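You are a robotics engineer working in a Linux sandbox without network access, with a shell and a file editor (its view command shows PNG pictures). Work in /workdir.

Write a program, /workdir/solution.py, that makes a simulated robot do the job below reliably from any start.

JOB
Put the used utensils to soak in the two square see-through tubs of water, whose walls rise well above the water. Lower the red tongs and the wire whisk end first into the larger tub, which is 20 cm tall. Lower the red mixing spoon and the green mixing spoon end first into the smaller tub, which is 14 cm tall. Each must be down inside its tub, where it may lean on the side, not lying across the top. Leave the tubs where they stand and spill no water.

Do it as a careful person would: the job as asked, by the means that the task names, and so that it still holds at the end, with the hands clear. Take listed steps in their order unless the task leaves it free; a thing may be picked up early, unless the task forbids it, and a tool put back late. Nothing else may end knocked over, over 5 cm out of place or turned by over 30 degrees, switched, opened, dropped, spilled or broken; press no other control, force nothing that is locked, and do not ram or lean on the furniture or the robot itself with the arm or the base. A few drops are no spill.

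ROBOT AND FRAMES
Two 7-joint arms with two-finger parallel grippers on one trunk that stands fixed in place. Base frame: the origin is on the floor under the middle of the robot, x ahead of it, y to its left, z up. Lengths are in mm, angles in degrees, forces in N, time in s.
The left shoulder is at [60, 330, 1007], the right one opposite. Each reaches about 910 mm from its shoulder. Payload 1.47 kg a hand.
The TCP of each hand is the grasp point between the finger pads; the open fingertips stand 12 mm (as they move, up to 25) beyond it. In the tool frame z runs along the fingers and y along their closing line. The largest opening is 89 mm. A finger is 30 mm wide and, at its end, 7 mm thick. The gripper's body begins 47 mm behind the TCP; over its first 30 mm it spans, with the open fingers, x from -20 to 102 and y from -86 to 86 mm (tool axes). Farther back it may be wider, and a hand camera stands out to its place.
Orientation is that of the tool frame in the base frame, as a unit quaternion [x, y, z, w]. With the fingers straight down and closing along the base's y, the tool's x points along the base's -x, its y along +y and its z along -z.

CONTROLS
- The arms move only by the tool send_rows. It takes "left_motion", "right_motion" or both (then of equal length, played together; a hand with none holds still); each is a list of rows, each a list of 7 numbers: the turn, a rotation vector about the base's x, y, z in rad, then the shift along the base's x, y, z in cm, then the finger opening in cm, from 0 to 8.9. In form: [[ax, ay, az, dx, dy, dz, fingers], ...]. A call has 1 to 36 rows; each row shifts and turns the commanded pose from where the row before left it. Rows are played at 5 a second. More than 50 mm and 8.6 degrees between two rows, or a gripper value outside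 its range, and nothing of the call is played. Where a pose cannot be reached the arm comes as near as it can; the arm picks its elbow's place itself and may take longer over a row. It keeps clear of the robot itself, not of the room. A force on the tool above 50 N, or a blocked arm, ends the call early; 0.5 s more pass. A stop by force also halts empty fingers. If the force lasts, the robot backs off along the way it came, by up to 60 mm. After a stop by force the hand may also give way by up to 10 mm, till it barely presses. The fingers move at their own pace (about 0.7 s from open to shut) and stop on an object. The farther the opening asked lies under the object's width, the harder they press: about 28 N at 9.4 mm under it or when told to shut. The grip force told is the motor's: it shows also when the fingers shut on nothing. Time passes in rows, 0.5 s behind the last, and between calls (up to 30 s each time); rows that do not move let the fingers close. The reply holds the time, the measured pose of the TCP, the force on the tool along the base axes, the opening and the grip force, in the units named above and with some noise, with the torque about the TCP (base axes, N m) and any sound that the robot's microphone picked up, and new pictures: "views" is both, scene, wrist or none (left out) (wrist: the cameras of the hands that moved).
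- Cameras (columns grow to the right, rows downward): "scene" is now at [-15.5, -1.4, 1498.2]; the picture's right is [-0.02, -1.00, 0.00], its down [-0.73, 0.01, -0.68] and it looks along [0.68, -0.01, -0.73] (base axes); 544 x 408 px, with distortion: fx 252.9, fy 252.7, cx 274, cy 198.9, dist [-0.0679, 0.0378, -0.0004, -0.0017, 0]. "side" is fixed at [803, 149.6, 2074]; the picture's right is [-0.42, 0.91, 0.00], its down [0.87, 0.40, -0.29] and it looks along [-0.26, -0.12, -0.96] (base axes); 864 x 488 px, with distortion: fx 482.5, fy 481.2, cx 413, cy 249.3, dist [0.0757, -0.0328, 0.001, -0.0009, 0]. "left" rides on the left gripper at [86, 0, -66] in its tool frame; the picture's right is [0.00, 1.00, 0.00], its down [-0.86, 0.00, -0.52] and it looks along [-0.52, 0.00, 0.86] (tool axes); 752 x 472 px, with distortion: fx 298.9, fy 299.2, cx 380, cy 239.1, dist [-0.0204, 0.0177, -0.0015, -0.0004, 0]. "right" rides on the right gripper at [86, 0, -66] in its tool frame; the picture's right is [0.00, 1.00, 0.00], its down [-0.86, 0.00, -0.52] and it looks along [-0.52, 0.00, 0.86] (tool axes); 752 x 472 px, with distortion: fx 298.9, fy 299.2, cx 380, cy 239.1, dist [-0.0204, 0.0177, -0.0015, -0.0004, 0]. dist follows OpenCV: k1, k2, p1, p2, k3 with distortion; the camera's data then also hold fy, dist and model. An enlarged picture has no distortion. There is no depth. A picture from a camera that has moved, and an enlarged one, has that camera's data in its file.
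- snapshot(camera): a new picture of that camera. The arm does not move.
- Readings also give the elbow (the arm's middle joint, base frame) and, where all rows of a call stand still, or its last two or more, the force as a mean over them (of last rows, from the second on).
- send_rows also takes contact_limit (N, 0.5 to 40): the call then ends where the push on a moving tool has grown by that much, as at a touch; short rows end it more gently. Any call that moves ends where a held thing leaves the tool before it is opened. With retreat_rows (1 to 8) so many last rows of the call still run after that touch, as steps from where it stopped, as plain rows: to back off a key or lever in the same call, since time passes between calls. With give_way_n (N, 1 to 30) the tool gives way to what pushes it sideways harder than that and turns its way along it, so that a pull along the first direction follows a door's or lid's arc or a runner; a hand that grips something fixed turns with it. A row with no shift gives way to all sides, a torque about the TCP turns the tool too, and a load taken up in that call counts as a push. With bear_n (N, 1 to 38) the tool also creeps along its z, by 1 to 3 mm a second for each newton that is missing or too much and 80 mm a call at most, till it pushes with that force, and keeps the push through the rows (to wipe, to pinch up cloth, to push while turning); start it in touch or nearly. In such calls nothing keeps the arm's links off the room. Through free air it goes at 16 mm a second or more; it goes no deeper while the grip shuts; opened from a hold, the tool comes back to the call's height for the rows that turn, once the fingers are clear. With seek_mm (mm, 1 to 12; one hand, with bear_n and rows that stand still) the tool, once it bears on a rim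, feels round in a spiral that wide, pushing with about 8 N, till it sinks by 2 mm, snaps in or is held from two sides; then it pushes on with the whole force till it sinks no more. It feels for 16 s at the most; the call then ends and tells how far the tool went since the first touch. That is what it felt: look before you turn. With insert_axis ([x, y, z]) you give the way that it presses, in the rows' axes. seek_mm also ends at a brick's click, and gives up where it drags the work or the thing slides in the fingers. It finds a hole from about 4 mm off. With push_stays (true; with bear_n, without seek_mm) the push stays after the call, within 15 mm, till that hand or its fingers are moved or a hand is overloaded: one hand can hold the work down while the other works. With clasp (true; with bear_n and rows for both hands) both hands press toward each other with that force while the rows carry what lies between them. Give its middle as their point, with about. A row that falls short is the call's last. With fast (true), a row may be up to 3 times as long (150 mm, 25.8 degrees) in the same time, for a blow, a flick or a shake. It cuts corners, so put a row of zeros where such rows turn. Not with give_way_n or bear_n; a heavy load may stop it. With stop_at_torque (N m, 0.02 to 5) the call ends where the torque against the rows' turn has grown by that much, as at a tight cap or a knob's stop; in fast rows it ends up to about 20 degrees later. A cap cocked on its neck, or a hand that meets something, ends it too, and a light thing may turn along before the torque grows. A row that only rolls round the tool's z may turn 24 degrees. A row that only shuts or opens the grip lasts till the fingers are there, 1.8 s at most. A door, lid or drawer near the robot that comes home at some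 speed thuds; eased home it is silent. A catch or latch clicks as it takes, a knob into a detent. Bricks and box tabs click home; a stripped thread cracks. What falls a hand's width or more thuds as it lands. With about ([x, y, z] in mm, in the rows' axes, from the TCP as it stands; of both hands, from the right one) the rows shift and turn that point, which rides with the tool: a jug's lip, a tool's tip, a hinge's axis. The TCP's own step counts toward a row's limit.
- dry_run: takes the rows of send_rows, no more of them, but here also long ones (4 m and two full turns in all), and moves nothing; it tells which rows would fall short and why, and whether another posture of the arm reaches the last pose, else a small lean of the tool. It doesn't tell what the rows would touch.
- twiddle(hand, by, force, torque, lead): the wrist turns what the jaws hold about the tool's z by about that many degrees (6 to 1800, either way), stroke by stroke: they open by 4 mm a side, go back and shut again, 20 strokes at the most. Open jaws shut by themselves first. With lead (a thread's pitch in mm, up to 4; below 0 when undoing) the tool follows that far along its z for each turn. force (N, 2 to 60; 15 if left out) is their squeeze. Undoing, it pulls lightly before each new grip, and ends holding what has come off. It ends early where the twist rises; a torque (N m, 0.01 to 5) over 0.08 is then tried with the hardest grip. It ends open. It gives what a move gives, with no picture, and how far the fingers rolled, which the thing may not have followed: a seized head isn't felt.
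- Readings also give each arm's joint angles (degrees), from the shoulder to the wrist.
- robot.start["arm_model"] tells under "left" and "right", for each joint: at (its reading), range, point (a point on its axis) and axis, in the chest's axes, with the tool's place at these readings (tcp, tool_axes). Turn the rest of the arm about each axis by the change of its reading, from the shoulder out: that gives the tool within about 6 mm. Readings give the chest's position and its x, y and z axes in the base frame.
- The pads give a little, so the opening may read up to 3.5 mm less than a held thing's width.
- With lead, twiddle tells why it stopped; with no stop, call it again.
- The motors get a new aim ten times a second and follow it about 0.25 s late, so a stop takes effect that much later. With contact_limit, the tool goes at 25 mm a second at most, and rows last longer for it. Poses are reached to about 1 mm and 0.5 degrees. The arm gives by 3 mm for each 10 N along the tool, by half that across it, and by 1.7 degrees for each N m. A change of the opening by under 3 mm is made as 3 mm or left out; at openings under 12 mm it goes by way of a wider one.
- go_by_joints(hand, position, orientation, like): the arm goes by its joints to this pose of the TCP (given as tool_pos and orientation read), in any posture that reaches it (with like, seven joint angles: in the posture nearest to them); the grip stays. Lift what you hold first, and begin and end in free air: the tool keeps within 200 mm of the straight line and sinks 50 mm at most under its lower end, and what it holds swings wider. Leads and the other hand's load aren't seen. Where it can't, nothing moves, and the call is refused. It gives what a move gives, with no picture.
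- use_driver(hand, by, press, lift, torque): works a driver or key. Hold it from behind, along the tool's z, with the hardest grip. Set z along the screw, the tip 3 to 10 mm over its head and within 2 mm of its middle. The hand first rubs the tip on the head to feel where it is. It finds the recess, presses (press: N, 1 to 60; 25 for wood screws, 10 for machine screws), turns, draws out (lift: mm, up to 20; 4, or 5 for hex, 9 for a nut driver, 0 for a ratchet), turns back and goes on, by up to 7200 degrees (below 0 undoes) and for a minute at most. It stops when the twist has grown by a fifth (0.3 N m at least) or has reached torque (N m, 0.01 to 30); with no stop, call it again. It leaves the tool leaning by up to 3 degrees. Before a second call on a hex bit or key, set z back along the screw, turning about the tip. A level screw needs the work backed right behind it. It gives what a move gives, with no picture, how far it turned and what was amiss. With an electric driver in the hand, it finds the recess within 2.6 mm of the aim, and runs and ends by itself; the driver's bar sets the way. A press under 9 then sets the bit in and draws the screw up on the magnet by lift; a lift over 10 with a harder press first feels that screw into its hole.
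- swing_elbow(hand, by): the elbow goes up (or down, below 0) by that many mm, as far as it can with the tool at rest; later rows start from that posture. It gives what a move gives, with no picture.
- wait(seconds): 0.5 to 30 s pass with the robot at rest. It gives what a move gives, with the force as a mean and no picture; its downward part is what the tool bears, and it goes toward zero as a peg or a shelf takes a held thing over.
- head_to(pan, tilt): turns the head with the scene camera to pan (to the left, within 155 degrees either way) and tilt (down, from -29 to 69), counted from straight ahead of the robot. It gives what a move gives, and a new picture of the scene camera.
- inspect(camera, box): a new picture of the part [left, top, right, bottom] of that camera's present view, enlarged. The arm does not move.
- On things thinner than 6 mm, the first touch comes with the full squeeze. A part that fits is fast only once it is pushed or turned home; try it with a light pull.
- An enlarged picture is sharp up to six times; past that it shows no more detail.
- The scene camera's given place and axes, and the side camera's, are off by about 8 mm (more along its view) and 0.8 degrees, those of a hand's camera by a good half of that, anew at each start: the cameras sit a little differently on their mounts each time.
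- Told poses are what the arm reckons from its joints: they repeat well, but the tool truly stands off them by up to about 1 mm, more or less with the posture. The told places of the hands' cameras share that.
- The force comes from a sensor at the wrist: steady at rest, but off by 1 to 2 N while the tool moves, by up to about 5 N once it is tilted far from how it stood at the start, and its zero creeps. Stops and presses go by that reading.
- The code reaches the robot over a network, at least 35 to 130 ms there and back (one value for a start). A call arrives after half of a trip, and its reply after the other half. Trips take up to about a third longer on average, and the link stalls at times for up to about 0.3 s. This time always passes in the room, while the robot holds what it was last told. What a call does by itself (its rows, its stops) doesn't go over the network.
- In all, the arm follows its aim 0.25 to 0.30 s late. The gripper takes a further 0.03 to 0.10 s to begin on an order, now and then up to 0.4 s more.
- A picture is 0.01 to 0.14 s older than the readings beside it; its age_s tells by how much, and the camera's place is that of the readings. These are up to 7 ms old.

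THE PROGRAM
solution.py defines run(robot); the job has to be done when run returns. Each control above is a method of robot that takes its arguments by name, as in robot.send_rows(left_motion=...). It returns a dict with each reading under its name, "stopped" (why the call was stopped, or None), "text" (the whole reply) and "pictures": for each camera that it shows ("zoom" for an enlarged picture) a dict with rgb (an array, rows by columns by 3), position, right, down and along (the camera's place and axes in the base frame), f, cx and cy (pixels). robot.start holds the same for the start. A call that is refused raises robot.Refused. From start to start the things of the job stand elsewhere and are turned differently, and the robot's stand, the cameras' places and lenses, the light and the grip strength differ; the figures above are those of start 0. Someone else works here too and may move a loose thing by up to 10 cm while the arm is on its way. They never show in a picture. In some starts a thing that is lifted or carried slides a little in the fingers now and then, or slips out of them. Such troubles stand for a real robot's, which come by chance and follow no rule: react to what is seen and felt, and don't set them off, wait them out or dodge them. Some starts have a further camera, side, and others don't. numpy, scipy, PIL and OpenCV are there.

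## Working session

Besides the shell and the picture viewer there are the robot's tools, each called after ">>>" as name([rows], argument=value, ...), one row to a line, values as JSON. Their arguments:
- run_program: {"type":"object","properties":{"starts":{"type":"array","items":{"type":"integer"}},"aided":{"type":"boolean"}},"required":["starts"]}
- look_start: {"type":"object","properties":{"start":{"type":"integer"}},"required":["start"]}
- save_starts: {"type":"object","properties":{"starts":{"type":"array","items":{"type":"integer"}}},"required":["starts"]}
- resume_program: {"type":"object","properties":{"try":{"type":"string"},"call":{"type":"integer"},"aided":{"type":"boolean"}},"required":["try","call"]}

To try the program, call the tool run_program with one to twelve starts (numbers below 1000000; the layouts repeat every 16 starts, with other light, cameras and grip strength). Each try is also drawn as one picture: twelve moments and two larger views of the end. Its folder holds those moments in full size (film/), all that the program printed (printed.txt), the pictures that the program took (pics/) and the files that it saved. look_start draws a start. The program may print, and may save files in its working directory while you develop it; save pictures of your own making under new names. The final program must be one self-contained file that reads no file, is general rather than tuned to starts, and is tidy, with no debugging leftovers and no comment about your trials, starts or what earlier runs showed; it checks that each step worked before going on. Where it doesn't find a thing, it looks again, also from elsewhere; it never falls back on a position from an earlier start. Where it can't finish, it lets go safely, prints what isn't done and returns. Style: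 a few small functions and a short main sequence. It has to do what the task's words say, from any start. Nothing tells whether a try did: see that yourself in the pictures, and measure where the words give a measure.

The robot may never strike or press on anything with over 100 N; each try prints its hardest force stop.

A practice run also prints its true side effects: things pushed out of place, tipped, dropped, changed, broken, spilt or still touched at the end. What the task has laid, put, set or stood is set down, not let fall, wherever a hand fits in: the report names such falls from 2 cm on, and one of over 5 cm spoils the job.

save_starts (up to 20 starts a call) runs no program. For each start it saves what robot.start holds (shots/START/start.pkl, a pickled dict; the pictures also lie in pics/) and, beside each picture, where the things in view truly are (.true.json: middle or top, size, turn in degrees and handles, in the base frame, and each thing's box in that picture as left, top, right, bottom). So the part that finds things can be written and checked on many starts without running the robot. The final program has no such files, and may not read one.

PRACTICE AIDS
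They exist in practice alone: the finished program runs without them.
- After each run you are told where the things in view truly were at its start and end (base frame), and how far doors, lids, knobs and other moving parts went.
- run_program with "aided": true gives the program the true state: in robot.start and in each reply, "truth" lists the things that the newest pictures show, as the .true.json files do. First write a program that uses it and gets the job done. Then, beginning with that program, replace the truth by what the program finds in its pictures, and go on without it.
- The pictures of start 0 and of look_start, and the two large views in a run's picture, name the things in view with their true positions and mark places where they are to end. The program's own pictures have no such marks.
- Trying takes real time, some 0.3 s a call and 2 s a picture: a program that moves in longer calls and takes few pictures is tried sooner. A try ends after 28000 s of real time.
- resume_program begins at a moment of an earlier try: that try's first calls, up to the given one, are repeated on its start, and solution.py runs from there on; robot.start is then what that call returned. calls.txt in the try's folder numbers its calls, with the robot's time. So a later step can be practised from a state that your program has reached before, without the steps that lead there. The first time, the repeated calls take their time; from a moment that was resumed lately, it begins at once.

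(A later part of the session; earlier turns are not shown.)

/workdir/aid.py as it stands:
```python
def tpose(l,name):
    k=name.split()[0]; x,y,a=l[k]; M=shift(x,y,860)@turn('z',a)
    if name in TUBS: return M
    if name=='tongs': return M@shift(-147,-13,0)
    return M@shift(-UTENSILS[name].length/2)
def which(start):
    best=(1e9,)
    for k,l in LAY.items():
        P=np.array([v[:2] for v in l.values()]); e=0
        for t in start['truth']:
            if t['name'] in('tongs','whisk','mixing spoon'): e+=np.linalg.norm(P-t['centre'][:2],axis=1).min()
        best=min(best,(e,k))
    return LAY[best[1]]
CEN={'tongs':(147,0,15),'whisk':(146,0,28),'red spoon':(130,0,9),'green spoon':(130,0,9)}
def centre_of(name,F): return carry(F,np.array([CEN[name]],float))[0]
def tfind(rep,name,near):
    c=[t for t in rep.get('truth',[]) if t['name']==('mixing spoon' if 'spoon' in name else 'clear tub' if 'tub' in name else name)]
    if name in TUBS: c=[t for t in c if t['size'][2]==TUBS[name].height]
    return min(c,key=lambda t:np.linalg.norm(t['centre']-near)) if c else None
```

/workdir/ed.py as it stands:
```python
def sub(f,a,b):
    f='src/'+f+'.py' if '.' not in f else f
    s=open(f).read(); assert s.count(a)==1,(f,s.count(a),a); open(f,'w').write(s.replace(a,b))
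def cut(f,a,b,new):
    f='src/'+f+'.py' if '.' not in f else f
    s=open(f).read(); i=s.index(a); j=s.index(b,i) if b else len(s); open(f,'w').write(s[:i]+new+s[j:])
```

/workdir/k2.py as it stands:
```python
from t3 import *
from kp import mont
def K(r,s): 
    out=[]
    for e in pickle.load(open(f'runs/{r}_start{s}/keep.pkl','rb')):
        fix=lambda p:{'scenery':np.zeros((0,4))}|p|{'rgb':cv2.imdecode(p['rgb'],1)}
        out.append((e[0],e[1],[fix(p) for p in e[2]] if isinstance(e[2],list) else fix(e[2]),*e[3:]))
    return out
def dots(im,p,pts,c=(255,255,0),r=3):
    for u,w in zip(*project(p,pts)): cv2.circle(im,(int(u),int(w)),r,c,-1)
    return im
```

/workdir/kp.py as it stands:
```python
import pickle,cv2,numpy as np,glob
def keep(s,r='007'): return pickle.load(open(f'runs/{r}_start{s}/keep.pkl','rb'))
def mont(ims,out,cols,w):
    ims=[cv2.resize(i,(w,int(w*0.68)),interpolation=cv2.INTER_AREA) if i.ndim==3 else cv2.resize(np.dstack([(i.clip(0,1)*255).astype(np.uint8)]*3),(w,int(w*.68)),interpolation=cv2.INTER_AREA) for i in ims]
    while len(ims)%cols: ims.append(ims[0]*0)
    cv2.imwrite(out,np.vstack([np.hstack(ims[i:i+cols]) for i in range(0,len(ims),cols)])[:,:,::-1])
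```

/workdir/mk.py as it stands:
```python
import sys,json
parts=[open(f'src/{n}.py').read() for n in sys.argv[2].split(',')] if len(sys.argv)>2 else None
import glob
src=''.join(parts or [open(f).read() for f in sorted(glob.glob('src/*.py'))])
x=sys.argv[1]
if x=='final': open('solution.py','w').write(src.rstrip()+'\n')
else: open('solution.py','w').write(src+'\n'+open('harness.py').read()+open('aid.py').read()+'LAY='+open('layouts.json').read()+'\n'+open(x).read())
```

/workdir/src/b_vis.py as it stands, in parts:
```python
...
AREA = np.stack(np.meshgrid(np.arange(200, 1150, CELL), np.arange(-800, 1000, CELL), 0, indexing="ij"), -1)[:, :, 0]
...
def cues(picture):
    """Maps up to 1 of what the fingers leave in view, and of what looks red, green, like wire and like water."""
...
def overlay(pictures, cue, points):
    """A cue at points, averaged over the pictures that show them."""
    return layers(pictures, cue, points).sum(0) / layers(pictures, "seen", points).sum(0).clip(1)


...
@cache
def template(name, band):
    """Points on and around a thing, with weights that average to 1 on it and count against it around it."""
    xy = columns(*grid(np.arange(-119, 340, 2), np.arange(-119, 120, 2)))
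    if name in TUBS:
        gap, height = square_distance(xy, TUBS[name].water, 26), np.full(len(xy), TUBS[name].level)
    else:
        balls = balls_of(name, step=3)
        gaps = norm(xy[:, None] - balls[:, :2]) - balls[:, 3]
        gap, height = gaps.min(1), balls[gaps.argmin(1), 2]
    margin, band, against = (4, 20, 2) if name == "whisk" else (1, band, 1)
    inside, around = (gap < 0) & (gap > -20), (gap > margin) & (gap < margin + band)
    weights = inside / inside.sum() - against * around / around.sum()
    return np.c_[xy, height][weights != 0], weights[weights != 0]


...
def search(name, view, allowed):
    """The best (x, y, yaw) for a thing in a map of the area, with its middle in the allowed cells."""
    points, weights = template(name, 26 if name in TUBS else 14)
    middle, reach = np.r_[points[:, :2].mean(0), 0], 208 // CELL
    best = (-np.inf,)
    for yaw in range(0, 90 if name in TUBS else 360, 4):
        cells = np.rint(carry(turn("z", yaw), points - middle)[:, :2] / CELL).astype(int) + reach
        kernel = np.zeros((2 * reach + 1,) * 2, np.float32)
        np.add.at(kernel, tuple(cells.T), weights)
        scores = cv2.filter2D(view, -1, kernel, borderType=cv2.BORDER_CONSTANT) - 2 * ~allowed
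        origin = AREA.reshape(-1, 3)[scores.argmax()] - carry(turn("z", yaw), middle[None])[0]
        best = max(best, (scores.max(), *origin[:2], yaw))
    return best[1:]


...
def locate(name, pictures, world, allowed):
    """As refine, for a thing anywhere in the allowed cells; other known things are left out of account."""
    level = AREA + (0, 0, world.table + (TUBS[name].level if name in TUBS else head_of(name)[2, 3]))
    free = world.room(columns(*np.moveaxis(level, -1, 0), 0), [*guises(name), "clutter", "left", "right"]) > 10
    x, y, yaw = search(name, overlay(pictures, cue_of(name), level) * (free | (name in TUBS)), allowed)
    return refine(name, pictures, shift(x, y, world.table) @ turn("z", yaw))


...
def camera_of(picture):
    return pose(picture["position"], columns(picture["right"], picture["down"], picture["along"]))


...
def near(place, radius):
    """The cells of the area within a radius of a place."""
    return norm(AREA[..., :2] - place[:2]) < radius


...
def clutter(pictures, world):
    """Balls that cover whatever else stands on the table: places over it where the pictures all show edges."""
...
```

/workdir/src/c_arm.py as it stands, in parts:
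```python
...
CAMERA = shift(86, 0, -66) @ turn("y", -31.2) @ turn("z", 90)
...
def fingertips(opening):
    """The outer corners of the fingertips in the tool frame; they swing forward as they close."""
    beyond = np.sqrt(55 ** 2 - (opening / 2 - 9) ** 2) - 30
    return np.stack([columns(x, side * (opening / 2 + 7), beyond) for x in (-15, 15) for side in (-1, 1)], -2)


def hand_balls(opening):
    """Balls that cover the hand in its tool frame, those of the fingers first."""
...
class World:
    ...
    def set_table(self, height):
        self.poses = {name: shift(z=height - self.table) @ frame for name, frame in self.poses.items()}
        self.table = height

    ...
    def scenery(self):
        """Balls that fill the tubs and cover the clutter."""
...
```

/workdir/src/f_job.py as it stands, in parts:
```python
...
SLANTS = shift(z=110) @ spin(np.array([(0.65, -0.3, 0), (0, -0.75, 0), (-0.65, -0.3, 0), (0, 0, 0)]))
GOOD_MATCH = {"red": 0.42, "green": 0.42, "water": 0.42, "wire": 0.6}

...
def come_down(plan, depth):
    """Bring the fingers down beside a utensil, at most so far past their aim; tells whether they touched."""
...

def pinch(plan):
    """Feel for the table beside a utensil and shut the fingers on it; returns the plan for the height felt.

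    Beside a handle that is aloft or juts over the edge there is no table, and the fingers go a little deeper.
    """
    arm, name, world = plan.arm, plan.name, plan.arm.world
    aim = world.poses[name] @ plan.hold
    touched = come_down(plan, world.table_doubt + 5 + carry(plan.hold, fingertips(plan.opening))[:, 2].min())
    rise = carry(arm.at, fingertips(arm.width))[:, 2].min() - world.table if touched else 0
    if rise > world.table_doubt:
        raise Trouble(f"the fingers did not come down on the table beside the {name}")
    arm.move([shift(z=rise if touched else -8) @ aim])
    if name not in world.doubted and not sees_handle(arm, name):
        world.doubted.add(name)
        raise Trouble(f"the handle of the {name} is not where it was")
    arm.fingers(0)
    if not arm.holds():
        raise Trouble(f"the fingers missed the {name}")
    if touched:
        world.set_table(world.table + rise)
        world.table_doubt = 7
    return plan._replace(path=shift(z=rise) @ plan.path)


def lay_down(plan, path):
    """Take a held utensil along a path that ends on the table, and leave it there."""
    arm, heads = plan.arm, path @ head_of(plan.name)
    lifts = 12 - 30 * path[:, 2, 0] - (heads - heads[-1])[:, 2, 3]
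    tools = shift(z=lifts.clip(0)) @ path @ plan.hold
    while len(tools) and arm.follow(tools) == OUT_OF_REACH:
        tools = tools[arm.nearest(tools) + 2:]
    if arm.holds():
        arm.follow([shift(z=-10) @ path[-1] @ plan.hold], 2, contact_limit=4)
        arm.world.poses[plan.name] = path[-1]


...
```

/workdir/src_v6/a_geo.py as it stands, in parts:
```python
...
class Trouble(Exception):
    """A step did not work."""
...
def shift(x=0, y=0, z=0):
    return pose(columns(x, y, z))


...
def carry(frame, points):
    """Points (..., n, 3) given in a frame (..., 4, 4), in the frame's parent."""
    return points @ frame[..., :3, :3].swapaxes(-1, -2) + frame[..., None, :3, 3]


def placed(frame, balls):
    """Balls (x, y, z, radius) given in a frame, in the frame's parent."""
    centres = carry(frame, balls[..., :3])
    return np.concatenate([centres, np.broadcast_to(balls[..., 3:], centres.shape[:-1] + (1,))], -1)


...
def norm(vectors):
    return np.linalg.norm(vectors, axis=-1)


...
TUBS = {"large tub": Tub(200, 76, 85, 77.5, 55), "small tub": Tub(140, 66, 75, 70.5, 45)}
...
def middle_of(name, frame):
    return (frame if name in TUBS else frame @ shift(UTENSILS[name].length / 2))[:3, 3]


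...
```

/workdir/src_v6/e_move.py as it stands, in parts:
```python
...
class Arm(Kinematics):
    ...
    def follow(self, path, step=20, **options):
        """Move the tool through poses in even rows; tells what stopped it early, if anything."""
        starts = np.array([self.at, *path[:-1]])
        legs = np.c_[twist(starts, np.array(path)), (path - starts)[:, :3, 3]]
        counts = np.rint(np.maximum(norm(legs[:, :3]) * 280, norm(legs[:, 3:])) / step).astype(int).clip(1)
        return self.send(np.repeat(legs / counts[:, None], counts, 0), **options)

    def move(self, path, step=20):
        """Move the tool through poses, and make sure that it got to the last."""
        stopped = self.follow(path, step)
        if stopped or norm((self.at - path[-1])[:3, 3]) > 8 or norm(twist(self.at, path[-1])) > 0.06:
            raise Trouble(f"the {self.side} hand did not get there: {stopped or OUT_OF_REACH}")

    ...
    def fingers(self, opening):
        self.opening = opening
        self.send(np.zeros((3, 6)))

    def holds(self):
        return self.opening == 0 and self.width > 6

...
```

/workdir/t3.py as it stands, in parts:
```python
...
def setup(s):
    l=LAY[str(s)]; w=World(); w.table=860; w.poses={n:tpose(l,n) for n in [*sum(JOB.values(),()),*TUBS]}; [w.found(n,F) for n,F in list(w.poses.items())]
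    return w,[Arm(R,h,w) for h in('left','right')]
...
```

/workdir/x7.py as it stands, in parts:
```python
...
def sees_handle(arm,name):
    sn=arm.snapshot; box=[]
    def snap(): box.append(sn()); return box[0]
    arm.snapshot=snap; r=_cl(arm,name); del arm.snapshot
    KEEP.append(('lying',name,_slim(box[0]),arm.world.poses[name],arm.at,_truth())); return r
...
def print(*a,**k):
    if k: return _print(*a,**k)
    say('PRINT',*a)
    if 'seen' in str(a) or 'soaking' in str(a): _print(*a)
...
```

```bash
cd /workdir && grep -v '^#' runs/029_start174/dbg.txt | head -40; grep -A12 'PLAN' runs/029_start174/dbg.txt | cut -c1-220 | head -50; cat > t64.py <<'EOF'
from k2 import *
import sys
k=K(sys.argv[1],sys.argv[2]); ims=[e[2]['rgb'] for e in k if e[0]=='lying'][:2]+[p['rgb'] for e in k if e[0]=='survey' for p in e[2][:2]][:4]+[p['rgb'] for e in k if e[0]=='aloft' for p in e[2]][:3]
mont(ims,'v.png',3,500)
EOF
python3 t64.py 029 174
```

```text
    LOCATE whisk 1 score 0.17 shown 1.00 [447. 408.]
    LOCATE whisk 7 score 0.86 shown 1.00 [404. 743.]
    LOCATE whisk 1 score 0.76 shown 1.00 [408. 742.]
    PLAN whisk left tub 2.0 s39 t20 r0 back
    PRINT the fingers missed the whisk
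    SOAKING whisk False [-15. -10.]
    LOCATE whisk 1 score 0.62 shown 0.95 [408. 742.]
    PLAN whisk left tub 2.1 s39 t25 r0 back
    PRINT the fingers missed the whisk
    SOAKING whisk False [-15. -10.]
    LOCATE whisk 1 score 0.66 shown 0.97 [404. 744.]
    PLAN whisk left tub 2.0 s47 t20 r0 back
    PRINT the fingers missed the whisk
    SOAKING whisk False [-14.  -6.]
    LOCATE whisk 1 score 0.41 shown 1.00 [394. 620.]
    LOCATE whisk 7 score 0.46 shown 0.92 [942. 762.]
    LOCATE whisk 1 score 0.43 shown 0.93 [941. 756.]
    LOCATE whisk 7 score 0.68 shown 0.82 [404. 750.]
    LOCATE whisk 1 score 0.60 shown 1.00 [399. 746.]
    LOCATE whisk 7 score 0.38 shown 0.89 [904. 607.]
    LOCATE whisk 1 score 0.35 shown 1.00 [901. 621.]
    LOCATE whisk 7 score 0.66 shown 1.00 [402. 753.]
    LOCATE whisk 1 score 0.45 shown 1.00 [397. 613.]
    LOCATE whisk 7 score 0.36 shown 1.00 [473. 600.]
    LOCATE whisk 1 score 0.39 shown 0.97 [494. 586.]
    LOCATE whisk 7 score 0.34 shown 1.00 [901. 597.]
    LOCATE whisk 1 score 0.36 shown 1.00 [948. 530.]
    ALOFT whisk 0.54 [413. 746. 861.] x [ 46. -88.   7.] z [-40. -14.  90.] 3s
    ALOFT whisk 0.47 [412. 250. 836.] x [  2. 100.  -6.] z [-82.   5.  57.] 3s
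    ALOFT whisk 0.41 [396. 528. 903.] x [-10. -90.  43.] z [-15. -41. -90.] 3s
    PRINT no whisk to be seen on the table
    PRINT Not seen in their tubs: whisk
    CPU 52 wall 587
    PLAN whisk left tub 2.0 s39 t20 r0 back
#30 inspect {'camera': 'scene', 'box': [104, 90, 325, 256]}
#31 inspect {'camera': 'right', 'box': [201, 71, 510, 266]}
#32 send_rows left t=617.0 p=[448.8, 478.2, 1301.2] F=[-3.0, 3.5, -0.5] T=[-0.15, -0.17, 0.23] w=50.0/0.0 q=[-56, 6, 0, 90, 80, 127, -104]
#33 go_by_joints left t=619.0 p=[454.8, 575.7, 1180.7] F=[-2.1, 2.5, 0.3] T=[-0.13, -0.18, 0.03] w=50.0/0.1 q=[-55, 7, -6, 93, 61, 110, -43] dq=5
#34 go_by_joints left t=621.0 p=[399.0, 685.1, 1075.2] F=[-0.8, 1.2, 0.7] T=[-0.07, -0.06, -0.04] w=50.0/0.0 q=[-61, 8, -5, 97, 41, 92, 17] dq=3
#35 go_by_joints left t=623.0 p=[303.7, 789.7, 1009.5] F=[-0.2, 0.5, 0.7] T=[-0.05, -0.01, -0.01] w=50.0/0.0 q=[-66, 9, -5, 101, 22, 74, 78] dq=2
#36 send_rows left t=624.0 p=[304.0, 789.2, 960.2] F=[0.1, 0.6, 1.2] T=[-0.06, 0.07, -0.03] w=50.0/0.1 q=[-65, 11, -6, 106, 23, 67, 75]
#37 send_rows left t=627.0 p=[303.5, 789.2, 900.9] F=[0.2, 0.5, 0.6] T=[-0.06, 0.05, -0.02] w=50.0/0.1 q=[-64, 15, -6, 111, 25, 59, 71]
#38 send_rows left t=630.3 p=[304.0, 789.3, 875.2] F=[-0.3, 0.5, 0.7] T=[-0.06, -0.02, -0.01] w=50.0/0.0 q=[-64, 17, -6, 112, 27, 56, 70]
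#39 send_rows left t=631.1 p=[303.5, 789.1, 881.4] F=[0.1, 0.5, 0.4] T=[-0.04, 0.02, -0.02] w=50.0/0.0 q=[-64, 16, -6, 113, 26, 56, 70]
#40 snapshot {'camera': 'left'}
#41 send_rows left t=633.0 p=[303.8, 789.2, 881.7] F=[0.1, 0.7, 1.1] T=[-0.06, 0.03, -0.03] w=0.0/21.2 q=[-64, 16, -6, 113, 26, 56, 70]
--
    PLAN whisk left tub 2.1 s39 t25 r0 back
#57 inspect {'camera': 'scene', 'box': [104, 90, 325, 256]}
#58 inspect {'camera': 'right', 'box': [200, 71, 510, 265]}
#59 send_rows left t=662.5 p=[448.9, 477.7, 1301.1] F=[-3.1, 3.7, -0.8] T=[-0.2, -0.19, 0.24] w=50.0/0.0 q=[-56, 6, 0, 90, 80, 127, -104]
#60 go_by_joints left t=664.4 p=[455.8, 583.2, 1189.3] F=[-2.1, 2.8, 0.2] T=[-0.14, -0.19, 0.03] w=50.0/0.0 q=[-55, 10, -7, 89, 62, 113, -48] dq=6
#61 go_by_joints left t=666.4 p=[406.4, 699.8, 1085.5] F=[-0.8, 1.8, 0.9] T=[-0.11, -0.08, -0.07] w=50.0/0.1 q=[-63, 15, -5, 88, 44, 98, 9] dq=3
#62 go_by_joints left t=668.3 p=[314.8, 812.1, 1009.7] F=[-0.3, 0.9, 0.4] T=[-0.09, -0.04, -0.02] w=50.0/0.0 q=[-68, 19, -5, 87, 25, 84, 65] dq=2
#63 send_rows left t=669.3 p=[315.2, 811.3, 960.8] F=[-0.3, 0.5, 1.1] T=[-0.02, -0.01, -0.01] w=50.0/0.1 q=[-67, 20, -6, 93, 26, 77, 62]
#64 send_rows left t=672.3 p=[315.5, 811.2, 900.3] F=[-0.4, 0.8, 0.6] T=[-0.08, -0.03, -0.03] w=50.0/0.1 q=[-66, 24, -6, 98, 28, 69, 59]
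#65 send_rows left t=675.5 p=[316.0, 811.8, 875.3] F=[-0.3, 0.9, 0.6] T=[-0.08, -0.02, -0.02] w=50.0/0.0 q=[-66, 26, -6, 99, 29, 66, 57]
#66 send_rows left t=676.3 p=[314.6, 811.4, 882.2] F=[-0.4, 0.9, 0.2] T=[-0.11, -0.05, -0.04] w=50.0/0.1 q=[-66, 25, -6, 99, 28, 67, 58]
#67 snapshot {'camera': 'left'}
#68 send_rows left t=678.1 p=[314.7, 811.4, 882.2] F=[-0.4, 0.9, 0.9] T=[-0.08, -0.04, -0.03] w=0.0/19.4 q=[-66, 25, -6, 99, 28, 67, 58]
--
    PLAN whisk left tub 2.0 s47 t20 r0 back
#84 inspect {'camera': 'scene', 'box': [104, 90, 325, 256]}
#85 inspect {'camera': 'right', 'box': [199, 71, 509, 266]}
#86 send_rows left t=705.4 p=[448.5, 478.6, 1301.8] F=[-3.2, 3.5, -0.5] T=[-0.14, -0.17, 0.27] w=50.0/0.0 q=[-57, 6, 1, 90, 80, 127, -104]
#87 go_by_joints left t=707.3 p=[458.3, 582.6, 1186.8] F=[-2.2, 2.9, 0.5] T=[-0.12, -0.18, 0.05] w=50.0/0.1 q=[-56, 13, -5, 85, 60, 115, -50] dq=5
#88 go_by_joints left t=709.2 p=[416.3, 702.5, 1082.1] F=[-1.0, 1.8, 0.7] T=[-0.14, -0.1, -0.02] w=50.0/0.1 q=[-61, 19, -4, 80, 40, 102, 5] dq=3
#89 go_by_joints left t=711.1 p=[334.7, 824.4, 1009.7] F=[-0.6, 0.7, 0.3] T=[-0.07, -0.1, 0.0] w=50.0/0.0 q=[-66, 26, -4, 76, 19, 89, 59] dq=2
#90 send_rows left t=712.3 p=[335.6, 824.8, 959.7] F=[-0.7, 0.9, 1.0] T=[-0.08, -0.08, 0.01] w=50.0/0.1 q=[-65, 26, -4, 83, 20, 81, 57]
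#91 send_rows left t=715.3 p=[335.4, 824.7, 901.8] F=[-0.6, 0.8, 0.6] T=[-0.09, -0.07, 0.0] w=50.0/0.0 q=[-64, 29, -5, 89, 21, 73, 54]
#92 send_rows left t=718.8 p=[335.0, 824.8, 874.2] F=[-0.6, 0.5, 0.5] T=[-0.04, -0.07, 0.02] w=50.0/0.0 q=[-64, 31, -5, 90, 21, 70, 53]
#93 send_rows left t=719.6 p=[335.3, 823.9, 881.5] F=[-0.5, 0.6, 0.6] T=[-0.06, -0.06, -0.01] w=50.0/0.0 q=[-64, 30, -5, 90, 21, 71, 53]
#94 snapshot {'camera': 'left'}
#95 send_rows left t=721.3 p=[335.1, 824.2, 881.5] F=[-0.5, 1.1, 0.9] T=[-0.1, -0.05, -0.02] w=0.0/22.3 q=[-64, 30, -5, 90, 21, 71, 53]
```

View /workdir/v.png

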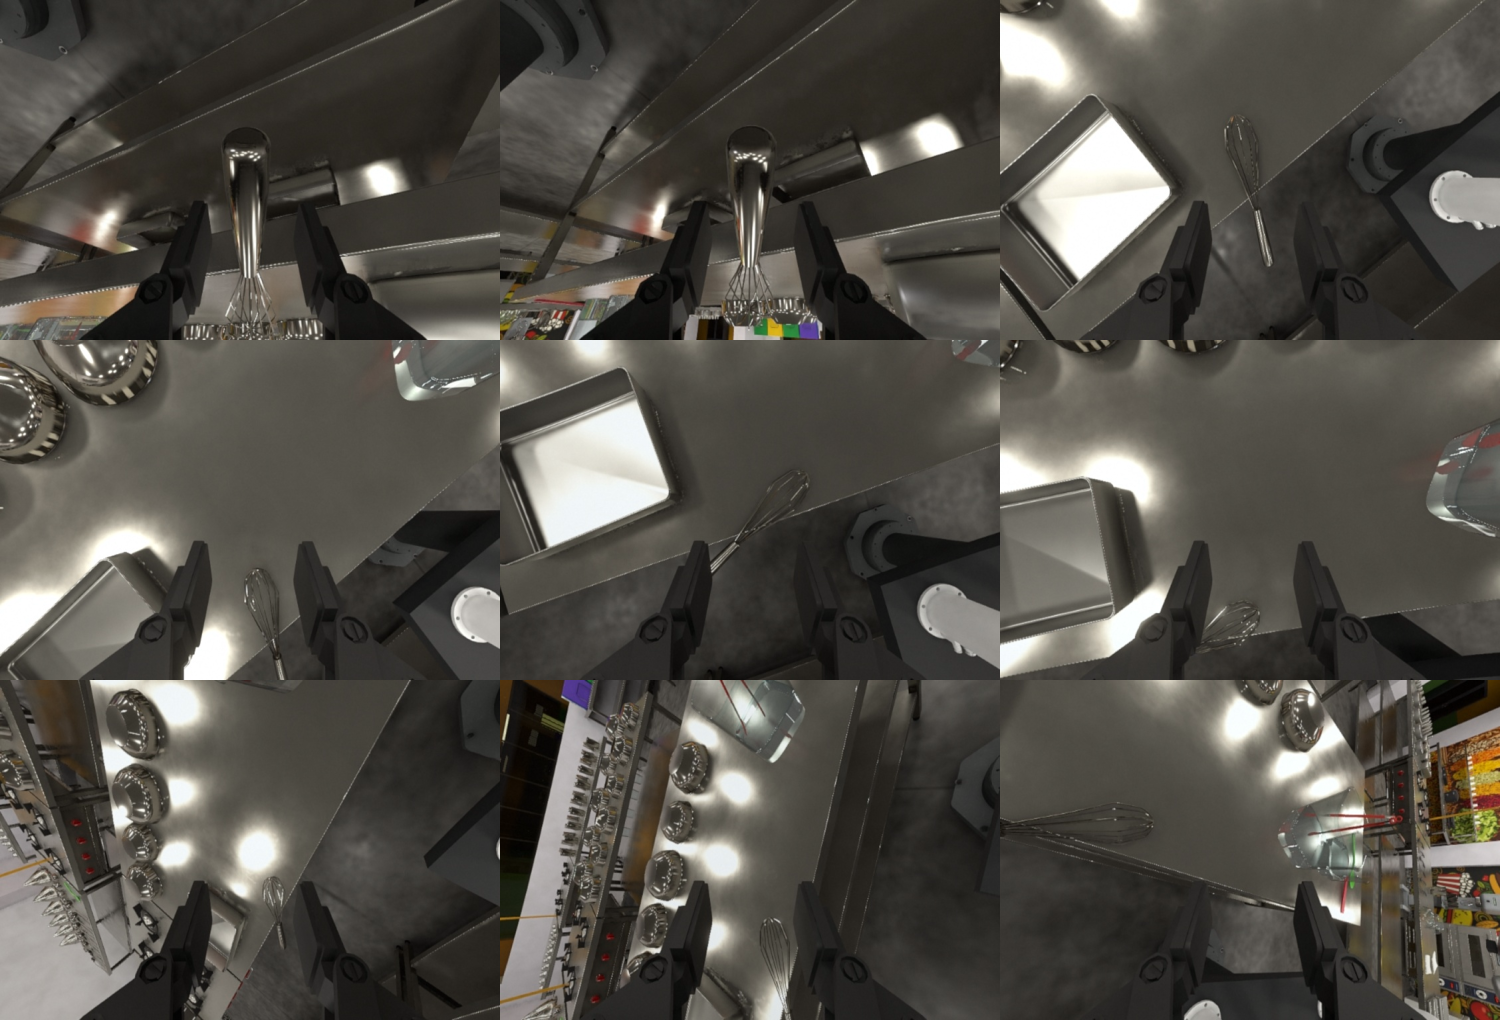

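```bash
cd /workdir && python3 - <<'EOF'
from ed import *
cut('f_job','def pinch(plan)','def lay_down','''def pinch(plan):
    """Feel for the table beside a utensil and shut the fingers on it; returns the plan for the height felt.

    There is no table beside a handle that is aloft or juts over the edge, where that of the whisk droops.
    """
    arm, name, world = plan.arm, plan.name, plan.arm.world
    aim, rise = world.poses[name] @ plan.hold, 0
    if come_down(plan, world.table_doubt + 5 + carry(plan.hold, fingertips(plan.opening))[:, 2].min()):
        rise = carry(arm.at, fingertips(arm.width))[:, 2].min() - world.table
        if rise > world.table_doubt:
            raise Trouble(f"the fingers did not come down on the table beside the {name}")
        arm.move([shift(z=rise) @ aim])
    else:
        arm.follow([shift(z=-32 if name == "whisk" else -6) @ aim], 2, contact_limit=3)
    if name not in world.doubted and not sees_handle(arm, name):
        world.doubted.add(name)
        raise Trouble(f"the handle of the {name} is not where it was")
    arm.fingers(0)
    if not arm.holds():
        raise Trouble(f"the fingers missed the {name}")
    if rise:
        world.set_table(world.table + rise)
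        world.table_doubt = 7
    return plan._replace(path=shift(z=rise) @ plan.path)


''')
EOF
python3 mk.py x7.py
```

```text
(no output)
```

>>> resume_program(try="026_start174", call=258, aided=true)

```text
start 174: the program ran to its end; ended at 758 s after 123 calls; force stops 0; side effects: none; picture: runs/030_start174/film.png
truly, at the start (base frame, mm): tongs middle [535.0, 355.0, 875.0], turned 5.0 degrees; whisk middle [555.0, 607.0, 888.0], turned -68.0 degrees; mixing spoon middle [560.0, -190.0, 869.0], turned 0.0 degrees; mixing spoon middle [674.0, -262.0, 869.0], turned 177.0 degrees
truly, at the end (base frame, mm): tongs middle [640.0, 128.0, 1000.0], turned 89.0 degrees; whisk middle [405.0, 322.0, 872.0], turned 29.0 degrees; mixing spoon middle [560.0, -190.0, 869.0], turned 0.0 degrees; mixing spoon middle [674.0, -262.0, 869.0], turned 177.0 degrees; clear tub middle [607.0, 177.0, 960.0], turned 150.0 degrees
no whisk to be seen on the table
Not seen in their tubs: whisk
```

```bash
cd /workdir && grep -v '^#' runs/030_start174/dbg.txt | head -40; grep -A20 'PLAN' runs/030_start174/dbg.txt | cut -c1-220 | head -30; python3 t64.py 030 174
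```

```text
    LOCATE whisk 1 score 0.19 shown 0.98 [442. 413.]
    LOCATE whisk 7 score 0.85 shown 1.00 [405. 743.]
    LOCATE whisk 1 score 0.78 shown 1.00 [408. 742.]
    PLAN whisk left tub 2.0 s39 t25 r0 back
    PICKED whisk w 23.1 table 860.0
    PRINT the left hand did not get there: stopped in row 25 (left hand): the held thing left the tool; the commanded pose is now the measured one
    SOAKING whisk False [-13. -10.]
    LOCATE whisk 1 score 0.52 shown 1.00 [394. 852.]
    LOCATE whisk 7 score 0.37 shown 0.98 [902. 587.]
    LOCATE whisk 1 score 0.36 shown 1.00 [943. 528.]
    LOCATE whisk 7 score 0.42 shown 1.00 [717. 922.]
    LOCATE whisk 1 score 0.32 shown 1.00 [709. 946.]
    LOCATE whisk 7 score 0.34 shown 1.00 [409. 328.]
    LOCATE whisk 1 score 0.46 shown 1.00 [414. 317.]
    LOCATE whisk 7 score 0.48 shown 0.99 [927. 814.]
    LOCATE whisk 1 score 0.39 shown 0.99 [923. 816.]
    LOCATE whisk 7 score 0.35 shown 1.00 [900. 591.]
    LOCATE whisk 1 score 0.35 shown 1.00 [902. 624.]
    LOCATE whisk 7 score 0.28 shown 1.00 [414. 318.]
    LOCATE whisk 1 score 0.45 shown 1.00 [416. 319.]
    ALOFT whisk 0.37 [562. 407. 886.] x [-76. -57. -30.] z [-47.  16.  87.] 2s
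    ALOFT whisk 0.32 [565. 413. 890.] x [-78. -56. -27.] z [-37.   6.  93.] 2s
    ALOFT whisk 0.34 [1059.  503.  893.] x [-91.  30.  30.] z [ 21. -29.  93.] 3s
    PRINT no whisk to be seen on the table
    PRINT Not seen in their tubs: whisk
    CPU 35 wall 387
    PLAN whisk left tub 2.0 s39 t25 r0 back
#27 inspect {'camera': 'scene', 'box': [104, 90, 325, 256]}
#28 inspect {'camera': 'right', 'box': [201, 70, 511, 264]}
#29 send_rows left t=612.3 p=[448.8, 477.5, 1301.2] F=[-3.2, 3.2, -0.3] T=[-0.11, -0.15, 0.27] w=50.0/0.2 q=[-52, 6, -4, 90, 80, 127, -104]
#30 go_by_joints left t=614.3 p=[454.1, 578.6, 1186.4] F=[-2.0, 2.9, 0.3] T=[-0.14, -0.17, -0.01] w=50.0/0.0 q=[-52, 7, -10, 93, 63, 111, -45] dq=6
#31 go_by_joints left t=616.3 p=[399.6, 688.8, 1081.8] F=[-0.8, 1.8, 0.9] T=[-0.1, -0.06, -0.07] w=50.0/0.1 q=[-58, 9, -9, 97, 45, 93, 14] dq=5
#32 go_by_joints left t=618.2 p=[302.2, 790.3, 1009.7] F=[0.0, 0.7, 0.7] T=[-0.05, 0.03, -0.03] w=50.0/0.0 q=[-63, 10, -11, 100, 27, 76, 74] dq=7
#33 send_rows left t=619.3 p=[302.9, 790.1, 960.5] F=[0.1, 0.9, 0.7] T=[-0.1, 0.03, -0.05] w=50.0/0.1 q=[-67, 12, -6, 105, 28, 69, 71]
#34 send_rows left t=622.3 p=[302.8, 790.1, 901.3] F=[-0.1, 0.8, 0.7] T=[-0.08, 0.02, -0.03] w=50.0/0.1 q=[-66, 16, -6, 110, 30, 61, 67]
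#35 send_rows left t=625.5 p=[302.4, 790.0, 875.3] F=[-0.1, 0.6, 0.6] T=[-0.05, 0.01, -0.02] w=50.0/0.0 q=[-66, 18, -6, 112, 32, 58, 64]
#36 send_rows left t=627.9 p=[302.9, 790.6, 858.4] F=[-0.2, 0.6, 0.9] T=[-0.05, 0.02, -0.02] w=50.0/0.1 q=[-66, 20, -6, 112, 33, 56, 63]
#37 snapshot {'camera': 'left'}
#38 send_rows left t=629.6 p=[302.8, 790.7, 858.7] F=[0.1, 0.8, 0.8] T=[-0.08, 0.04, -0.05] w=23.1/27.8 q=[-66, 20, -6, 112, 33, 56, 63]
    PICKED whisk w 23.1 table 860.0
#39 send_rows left t=637.5 p=[577.1, 658.6, 1164.7] F=[1.7, -1.3, -3.1] T=[0.3, -0.06, 0.24] w=23.1/28.4 q=[-19, 4, 3, 104, -76, 60, 82]
#40 send_rows left t=642.8 p=[581.8, 390.5, 1352.4] F=[1.5, -0.4, -1.7] T=[0.21, -0.11, 0.2] w=0.0/21.7 q=[-10, -12, 20, 95, -60, 67, 56] STOP stopped in row 25 (left hand): the held thing left the tool; the commanded po
    PRINT the left hand did not get there: stopped in row 25 (left hand): the held thing left the tool; the commanded pose is now the measured one
#41 send_rows left t=644.5 p=[581.8, 390.3, 1352.8] F=[1.6, -0.6, -1.6] T=[0.22, -0.11, 0.22] w=50.0/0.1 q=[-10, -12, 20, 94, -60, 66, 56]
#42 send_rows left t=645.3 p=[581.8, 390.3, 1352.8] F=[2.0, -0.4, -1.5] T=[0.19, -0.08, 0.24] w=50.0/0.1 q=[-10, -12, 20, 94, -60, 66, 56]
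#43 go_by_joints left t=647.3 p=[437.1, 563.9, 1434.6] F=[1.9, -1.2, -1.5] T=[0.29, 0.06, 0.26] w=50.0/0.1 q=[-30, -13, 17, 74, -44, 86, 0] dq=2
#44 go_by_joints left t=649.5 p=[432.0, 561.8, 1369.1] F=[0.4, 0.4, 0.4] T=[-0.03, 0.06, -0.02] w=50.0/0.0 q=[-34, -8, -8, 67, 20, 96, -68] dq=7
```

View /workdir/v.png

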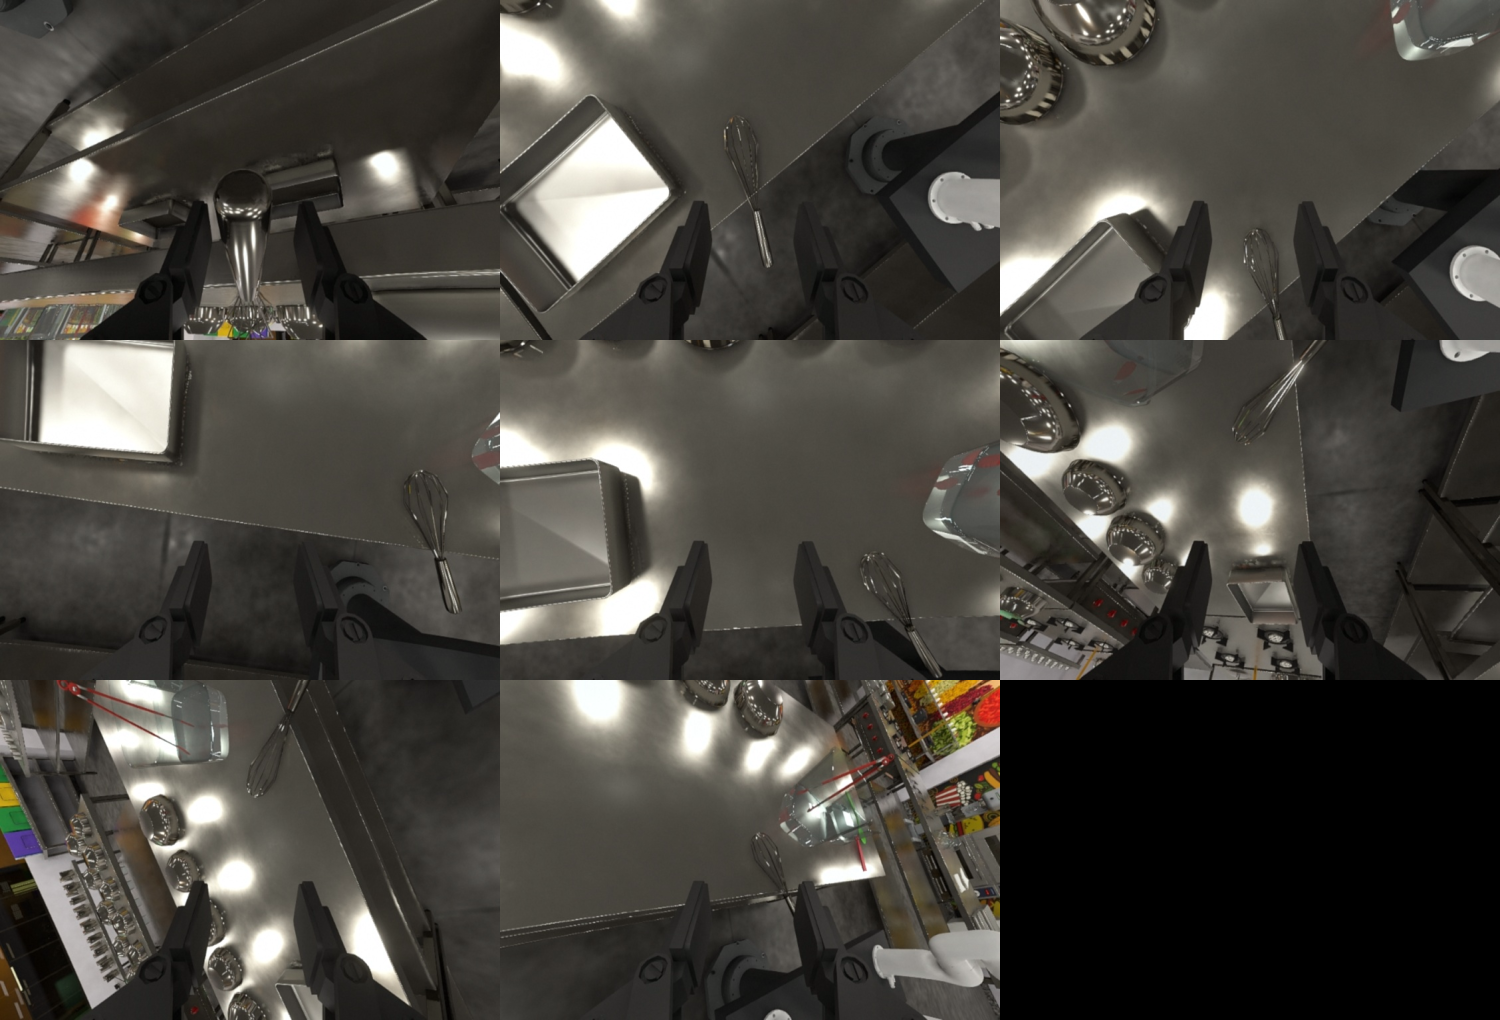

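```bash
cd /workdir && ls runs/030_start174/pics | head -8; cat tl.py | head -20; grep -B2 -n 'score 0.46\|score 0.45' runs/030_start174/dbg.txt | cut -c1-150
```

```text
299_left.json
299_left.png
300_right.json
300_right.png
301_scene.json
301_scene.png
303_left.json
303_left.png
# truth of utensils relative to the tool while held, and jumps of things
from t3 import *
def LOG(r,s): return pickle.load(open(f'runs/{r}_start{s}/log.pkl','rb'))
if __name__=='__main__':
  for s in sys.argv[2:]:
    print('==',s); last={}
    for i,(n,k,r,p) in enumerate(LOG(sys.argv[1],s)):
        for t in r.get('truth',[]):
            if t['name'] in('tongs','whisk','clear tub'):
                key=t['name']+str(t['size'][2] if 'tub' in t['name'] else ''); c=np.array(t['centre'])
                if key in last and norm(c-last[key][1])>6 and c[2]<900+99*('tub' in key) and last[key][1][2]<900+99*('tub' in key): print(key,'#%d..%d'%(last[key][0],i+1),c-last[key][1],end=' | ')
                last[key]=(i+1,c)
    print()
85-#72 go_by_joints left t=687.5 p=[408.8, 405.7, 1164.9] F=[-1.6, 1.1, 0.1] T=[-0.15, -0.22, 0.11] w=50.0/0.0 q=[-24, -12, -7, 101, 27, 106, -115] dq
86-#73 snapshot {'camera': 'left'}
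87:    LOCATE whisk 1 score 0.46 shown 1.00 [414. 317.]
--
115-#96 go_by_joints left t=721.6 p=[399.1, 398.9, 1167.1] F=[-1.4, 1.3, -0.1] T=[-0.19, -0.19, 0.06] w=50.0/0.1 q=[-20, -22, -10, 110, 27, 98, -100] 
116-#97 snapshot {'camera': 'left'}
117:    LOCATE whisk 1 score 0.45 shown 1.00 [416. 319.]
```

```bash
cd /workdir && cat > t65.py <<'EOF'
from k2 import *
import sys
def load(f):
    j=json.load(open(f+'.json')); j=j.get('camera',j) if isinstance(j.get('camera'),dict) else j
    p={k:np.array(v) if isinstance(v,list) else v for k,v in j.items()}; p['rgb']=cv2.imread(f+'.png')[...,::-1].copy()
    return p|{'scenery':np.zeros((0,4)),'fingers':placed(camera_of(p)@np.linalg.inv(CAMERA),hand_balls(50))[:12]}
if __name__=='__main__':
  w,arms=setup(14); ims=[]
  for f in sorted(glob.glob('runs/030_start174/pics/*_left.png')):
    p=load(f[:-4])
    if p['along'][2]>-.99 or norm(p['position'][:2]-(410,320))>120: continue
    F,s,sh=locate('whisk',[p],w,near(np.array([410,320]),100)); print(f,s,middle_of('whisk',F))
    P,W=template('whisk',8); c=np.dstack([(cues(p)['wire']*255).astype(np.uint8)]*3)
    ims+=[p['rgb'],dots(c,p,carry(F,P[W>0][::7]),r=1)]
  mont(ims,'v.png',2,700)
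EOF
python3 t65.py
```

```text
runs/030_start174/pics/374_left.png 0.0903389958217975 [420. 385. 860.]
runs/030_start174/pics/399_left.png 0.11344467678449321 [462. 391. 860.]
```

View /workdir/v.png

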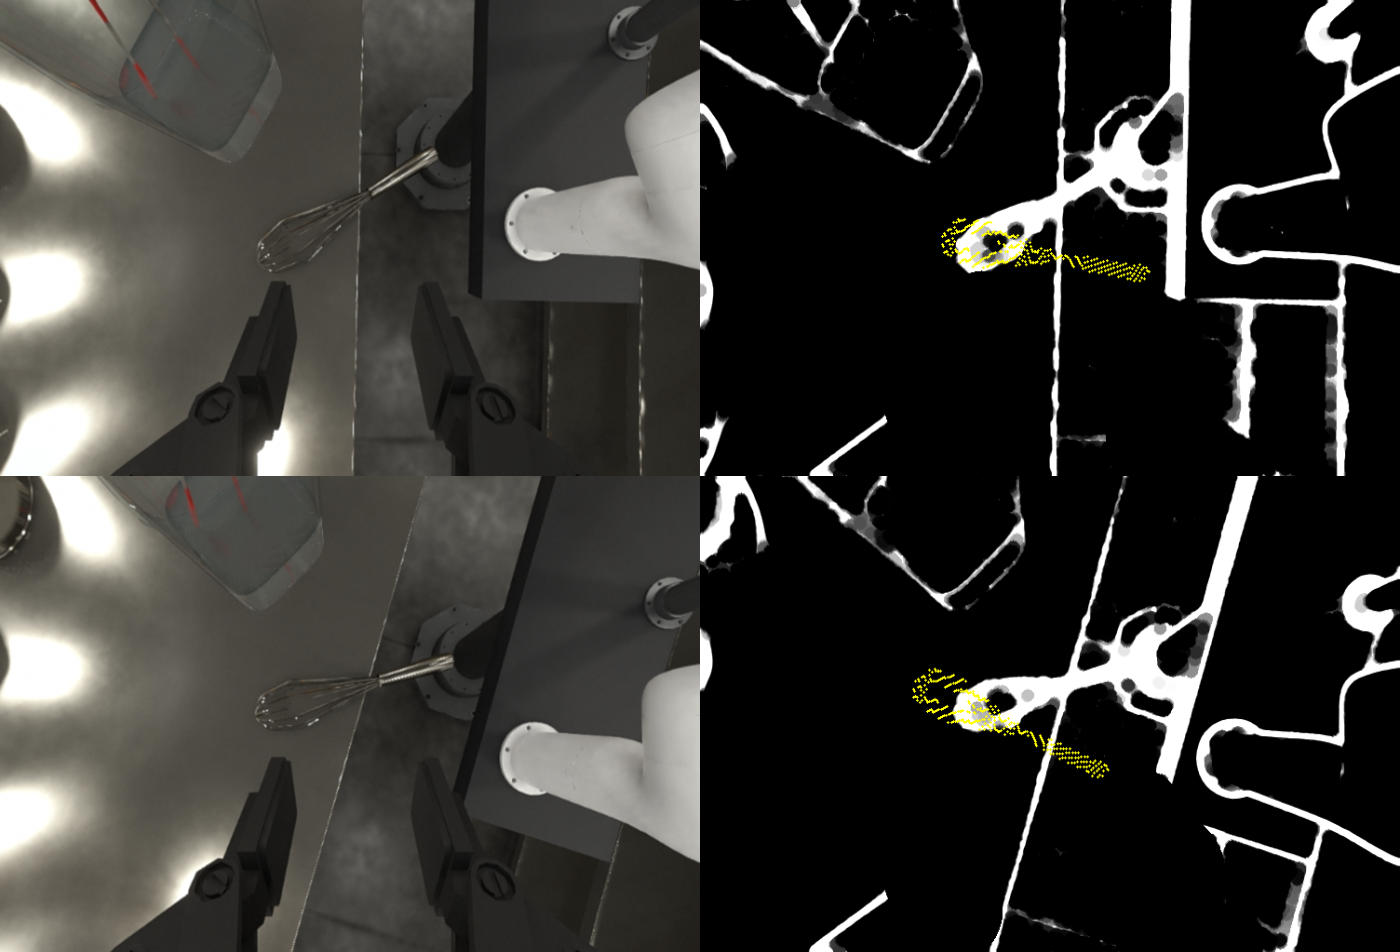

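```bash
cd /workdir && cat > t66.py <<'EOF'
from t65 import *
import re
_tp=template
def parts(p,F):
    P,W=_tp('whisk',8); v=overlay([p],'wire',carry(F,P)); s=overlay([p],'seen',carry(F,P))@W.clip(0)
    return v@W.clip(0)/max(s,.3), -v@W.clip(None,0)/2/max(s,.3), s
def setw(ag):
    global template
    def t(n,b):
        P,W=_tp(n,b); return (P,np.where(W<0,W*ag/2,W)) if n=='whisk' else (P,W)
    locate.__globals__['template']=t
G=np.random.default_rng(0)
for r,s in [x.split(':') for x in sys.argv[1:]]:
    k=K(r,s); S=[e[2] for e in k if e[0]=='survey'][0]; w,arms=setup(int(s)%16); setw(2); w.clutter=clutter(S,w); true=middle_of('whisk',w.poses['whisk'])
    out=[]
    for p in S[:5]:
        p=p|{'scenery':w.scenery()}; p.pop('cues',None); al=near(p['position'],200)&~near(true,200)&(AREA[...,0]<950)
        if not al.any(): continue
        for ag in (2,1):
            setw(ag); F,sc,sh=locate('whisk',[p],w,al)
            if sh>.85 and sc>.35: out.append('%d:%.2f%s'%(ag,sc,middle_of('whisk',F)[:2]))
    print(s,*out,flush=True)
w,arms=setup(14); w.poses.pop('tongs')
for f in ('374','399'):
    p=load(f'runs/030_start174/pics/{f}_left')
    for ag in (2,1):
        setw(ag); F,sc,sh=locate('whisk',[p],w,near(np.array([410,320]),100)); print(f,ag,'%.2f'%sc,middle_of('whisk',F),np.array(parts(p,F))*100)
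EOF
export OMP_NUM_THREADS=1; (python3 t66.py 026:164 026:165 026:166 026:167 026:168 026:169 025:144 025:145 025:147 025:149 > o1.txt & python3 t66.py 026:170 026:171 026:173 026:174 026:175 026:176 025:150 025:152 025:154 025:156 > o2.txt; wait); cat o1.txt; head -10 o2.txt
```

```text
164 1:0.44[327. 152.]
165 1:0.35[395. 475.] 2:0.40[627. 293.] 1:0.52[628. 297.] 1:0.46[397.  46.]
166 1:0.35[801. 221.] 1:0.42[394.  44.]
167 1:0.35[396. 478.]
168 2:0.37[439. 481.] 1:0.40[439. 478.] 1:0.42[450. 571.] 2:0.35[533. 438.] 1:0.41[535. 437.] 1:0.42[318. 161.]
169 1:0.40[583. 749.] 1:0.44[395. 178.]
144 1:0.40[599. 764.] 1:0.45[584. 756.] 1:0.36[382. 117.]
145 2:0.41[511. 407.] 1:0.46[511. 408.] 1:0.43[393. 175.]
147 2:0.39[435. 619.] 1:0.42[435. 615.] 2:0.36[445. 574.] 1:0.38[445. 577.] 2:0.54[448. 311.] 1:0.60[448. 312.] 1:0.40[324. 157.] 2:0.36[ 452. -114.]
149 1:0.38[399. 469.] 1:0.36[406. 598.] 1:0.40[317. 154.]
374 2 0.45 [414. 317. 860.] [ 91.  23. 100.]
374 1 0.68 [414. 317. 860.] [ 91.  23. 100.]
399 2 0.45 [416. 319. 860.] [ 92.  24. 100.]
399 1 0.69 [416. 319. 860.] [ 92.  24. 100.]
170 1:0.40[648. 751.] 1:0.35[377. 166.]
171 1:0.45[345. 543.] 2:0.40[605. 641.] 1:0.47[606. 639.] 1:0.39[586. 389.] 1:0.43[349. 190.]
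173 2:0.47[452. 303.] 1:0.56[452. 303.] 1:0.41[378. 120.]
174 2:0.47[620. 455.] 1:0.52[620. 455.] 2:0.39[624. 445.] 1:0.45[622. 449.] 1:0.43[400. 181.]
175 1:0.40[604. 560.] 1:0.47[397. 175.]
176 1:0.37[388. 465.] 1:0.37[823. 438.] 1:0.44[394. 214.]
150 2:0.36[643. 755.] 1:0.40[541. 755.] 1:0.37[804. 226.] 1:0.45[393. 173.]
152 2:0.43[442. 477.] 1:0.48[442. 471.] 2:0.40[450. 561.] 1:0.41[450. 567.] 2:0.54[452. 300.] 1:0.62[452. 301.] 1:0.37[377. 121.] 1:0.45[ 449. -102.]
154 2:0.35[630. 752.] 1:0.44[631. 751.]
156 1:0.40[437. 463.] 2:0.36[449. 569.] 1:0.38[449. 571.] 2:0.47[447. 303.] 1:0.57[447. 303.] 1:0.43[370. 117.]
```

```bash
cd /workdir && python3 - <<'EOF'
from ed import *
sub('b_vis','def template(name, band):','def template(name, band, against=1):')
sub('b_vis','''    margin, band, against = (4, 20, 2) if name == "whisk" else (1, band, 1)
''','''    margin, band = (4, 20) if name == "whisk" else (1, band)
''')
sub('b_vis','template(name, 26 if name in TUBS else 14)','template(name, 26 if name in TUBS else 14, against=2 if name == "whisk" else 1)')
sub('f_job','"wire": 0.6}','"wire": 0.62}')
EOF
grep -h 'SOAKING.*True' runs/02[0-6]_*/dbg.txt | sed -E 's/.*SOAKING (.*) True \[(.*)\]/\2 \1/' | awk '{m=($1+0<$2+0)?$1:$2; print m+0,$0}' | sort -n | head -24; python3 mk.py x6.py
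```

```text
-15 -15.  37. whisk
-15 -15.  39. whisk
-14 -14.  43. whisk
-12  43. -12. whisk
-4 55. -4. tongs
0  0. 32. tongs
1 35.  1. green spoon
1 58.  1. red spoon
2 52.  2. green spoon
3  3. 28. green spoon
3 42.  3. tongs
4 49.  4. green spoon
5  5. 42. tongs
6  6. 18. tongs
6  6. 30. tongs
7  7. 26. tongs
7  7. 29. tongs
8 40.  8. tongs
8 40.  8. tongs
8 46.  8. green spoon
8 51.  8. green spoon
10 10. 23. tongs
10 10. 43. tongs
10 57. 10. tongs
```

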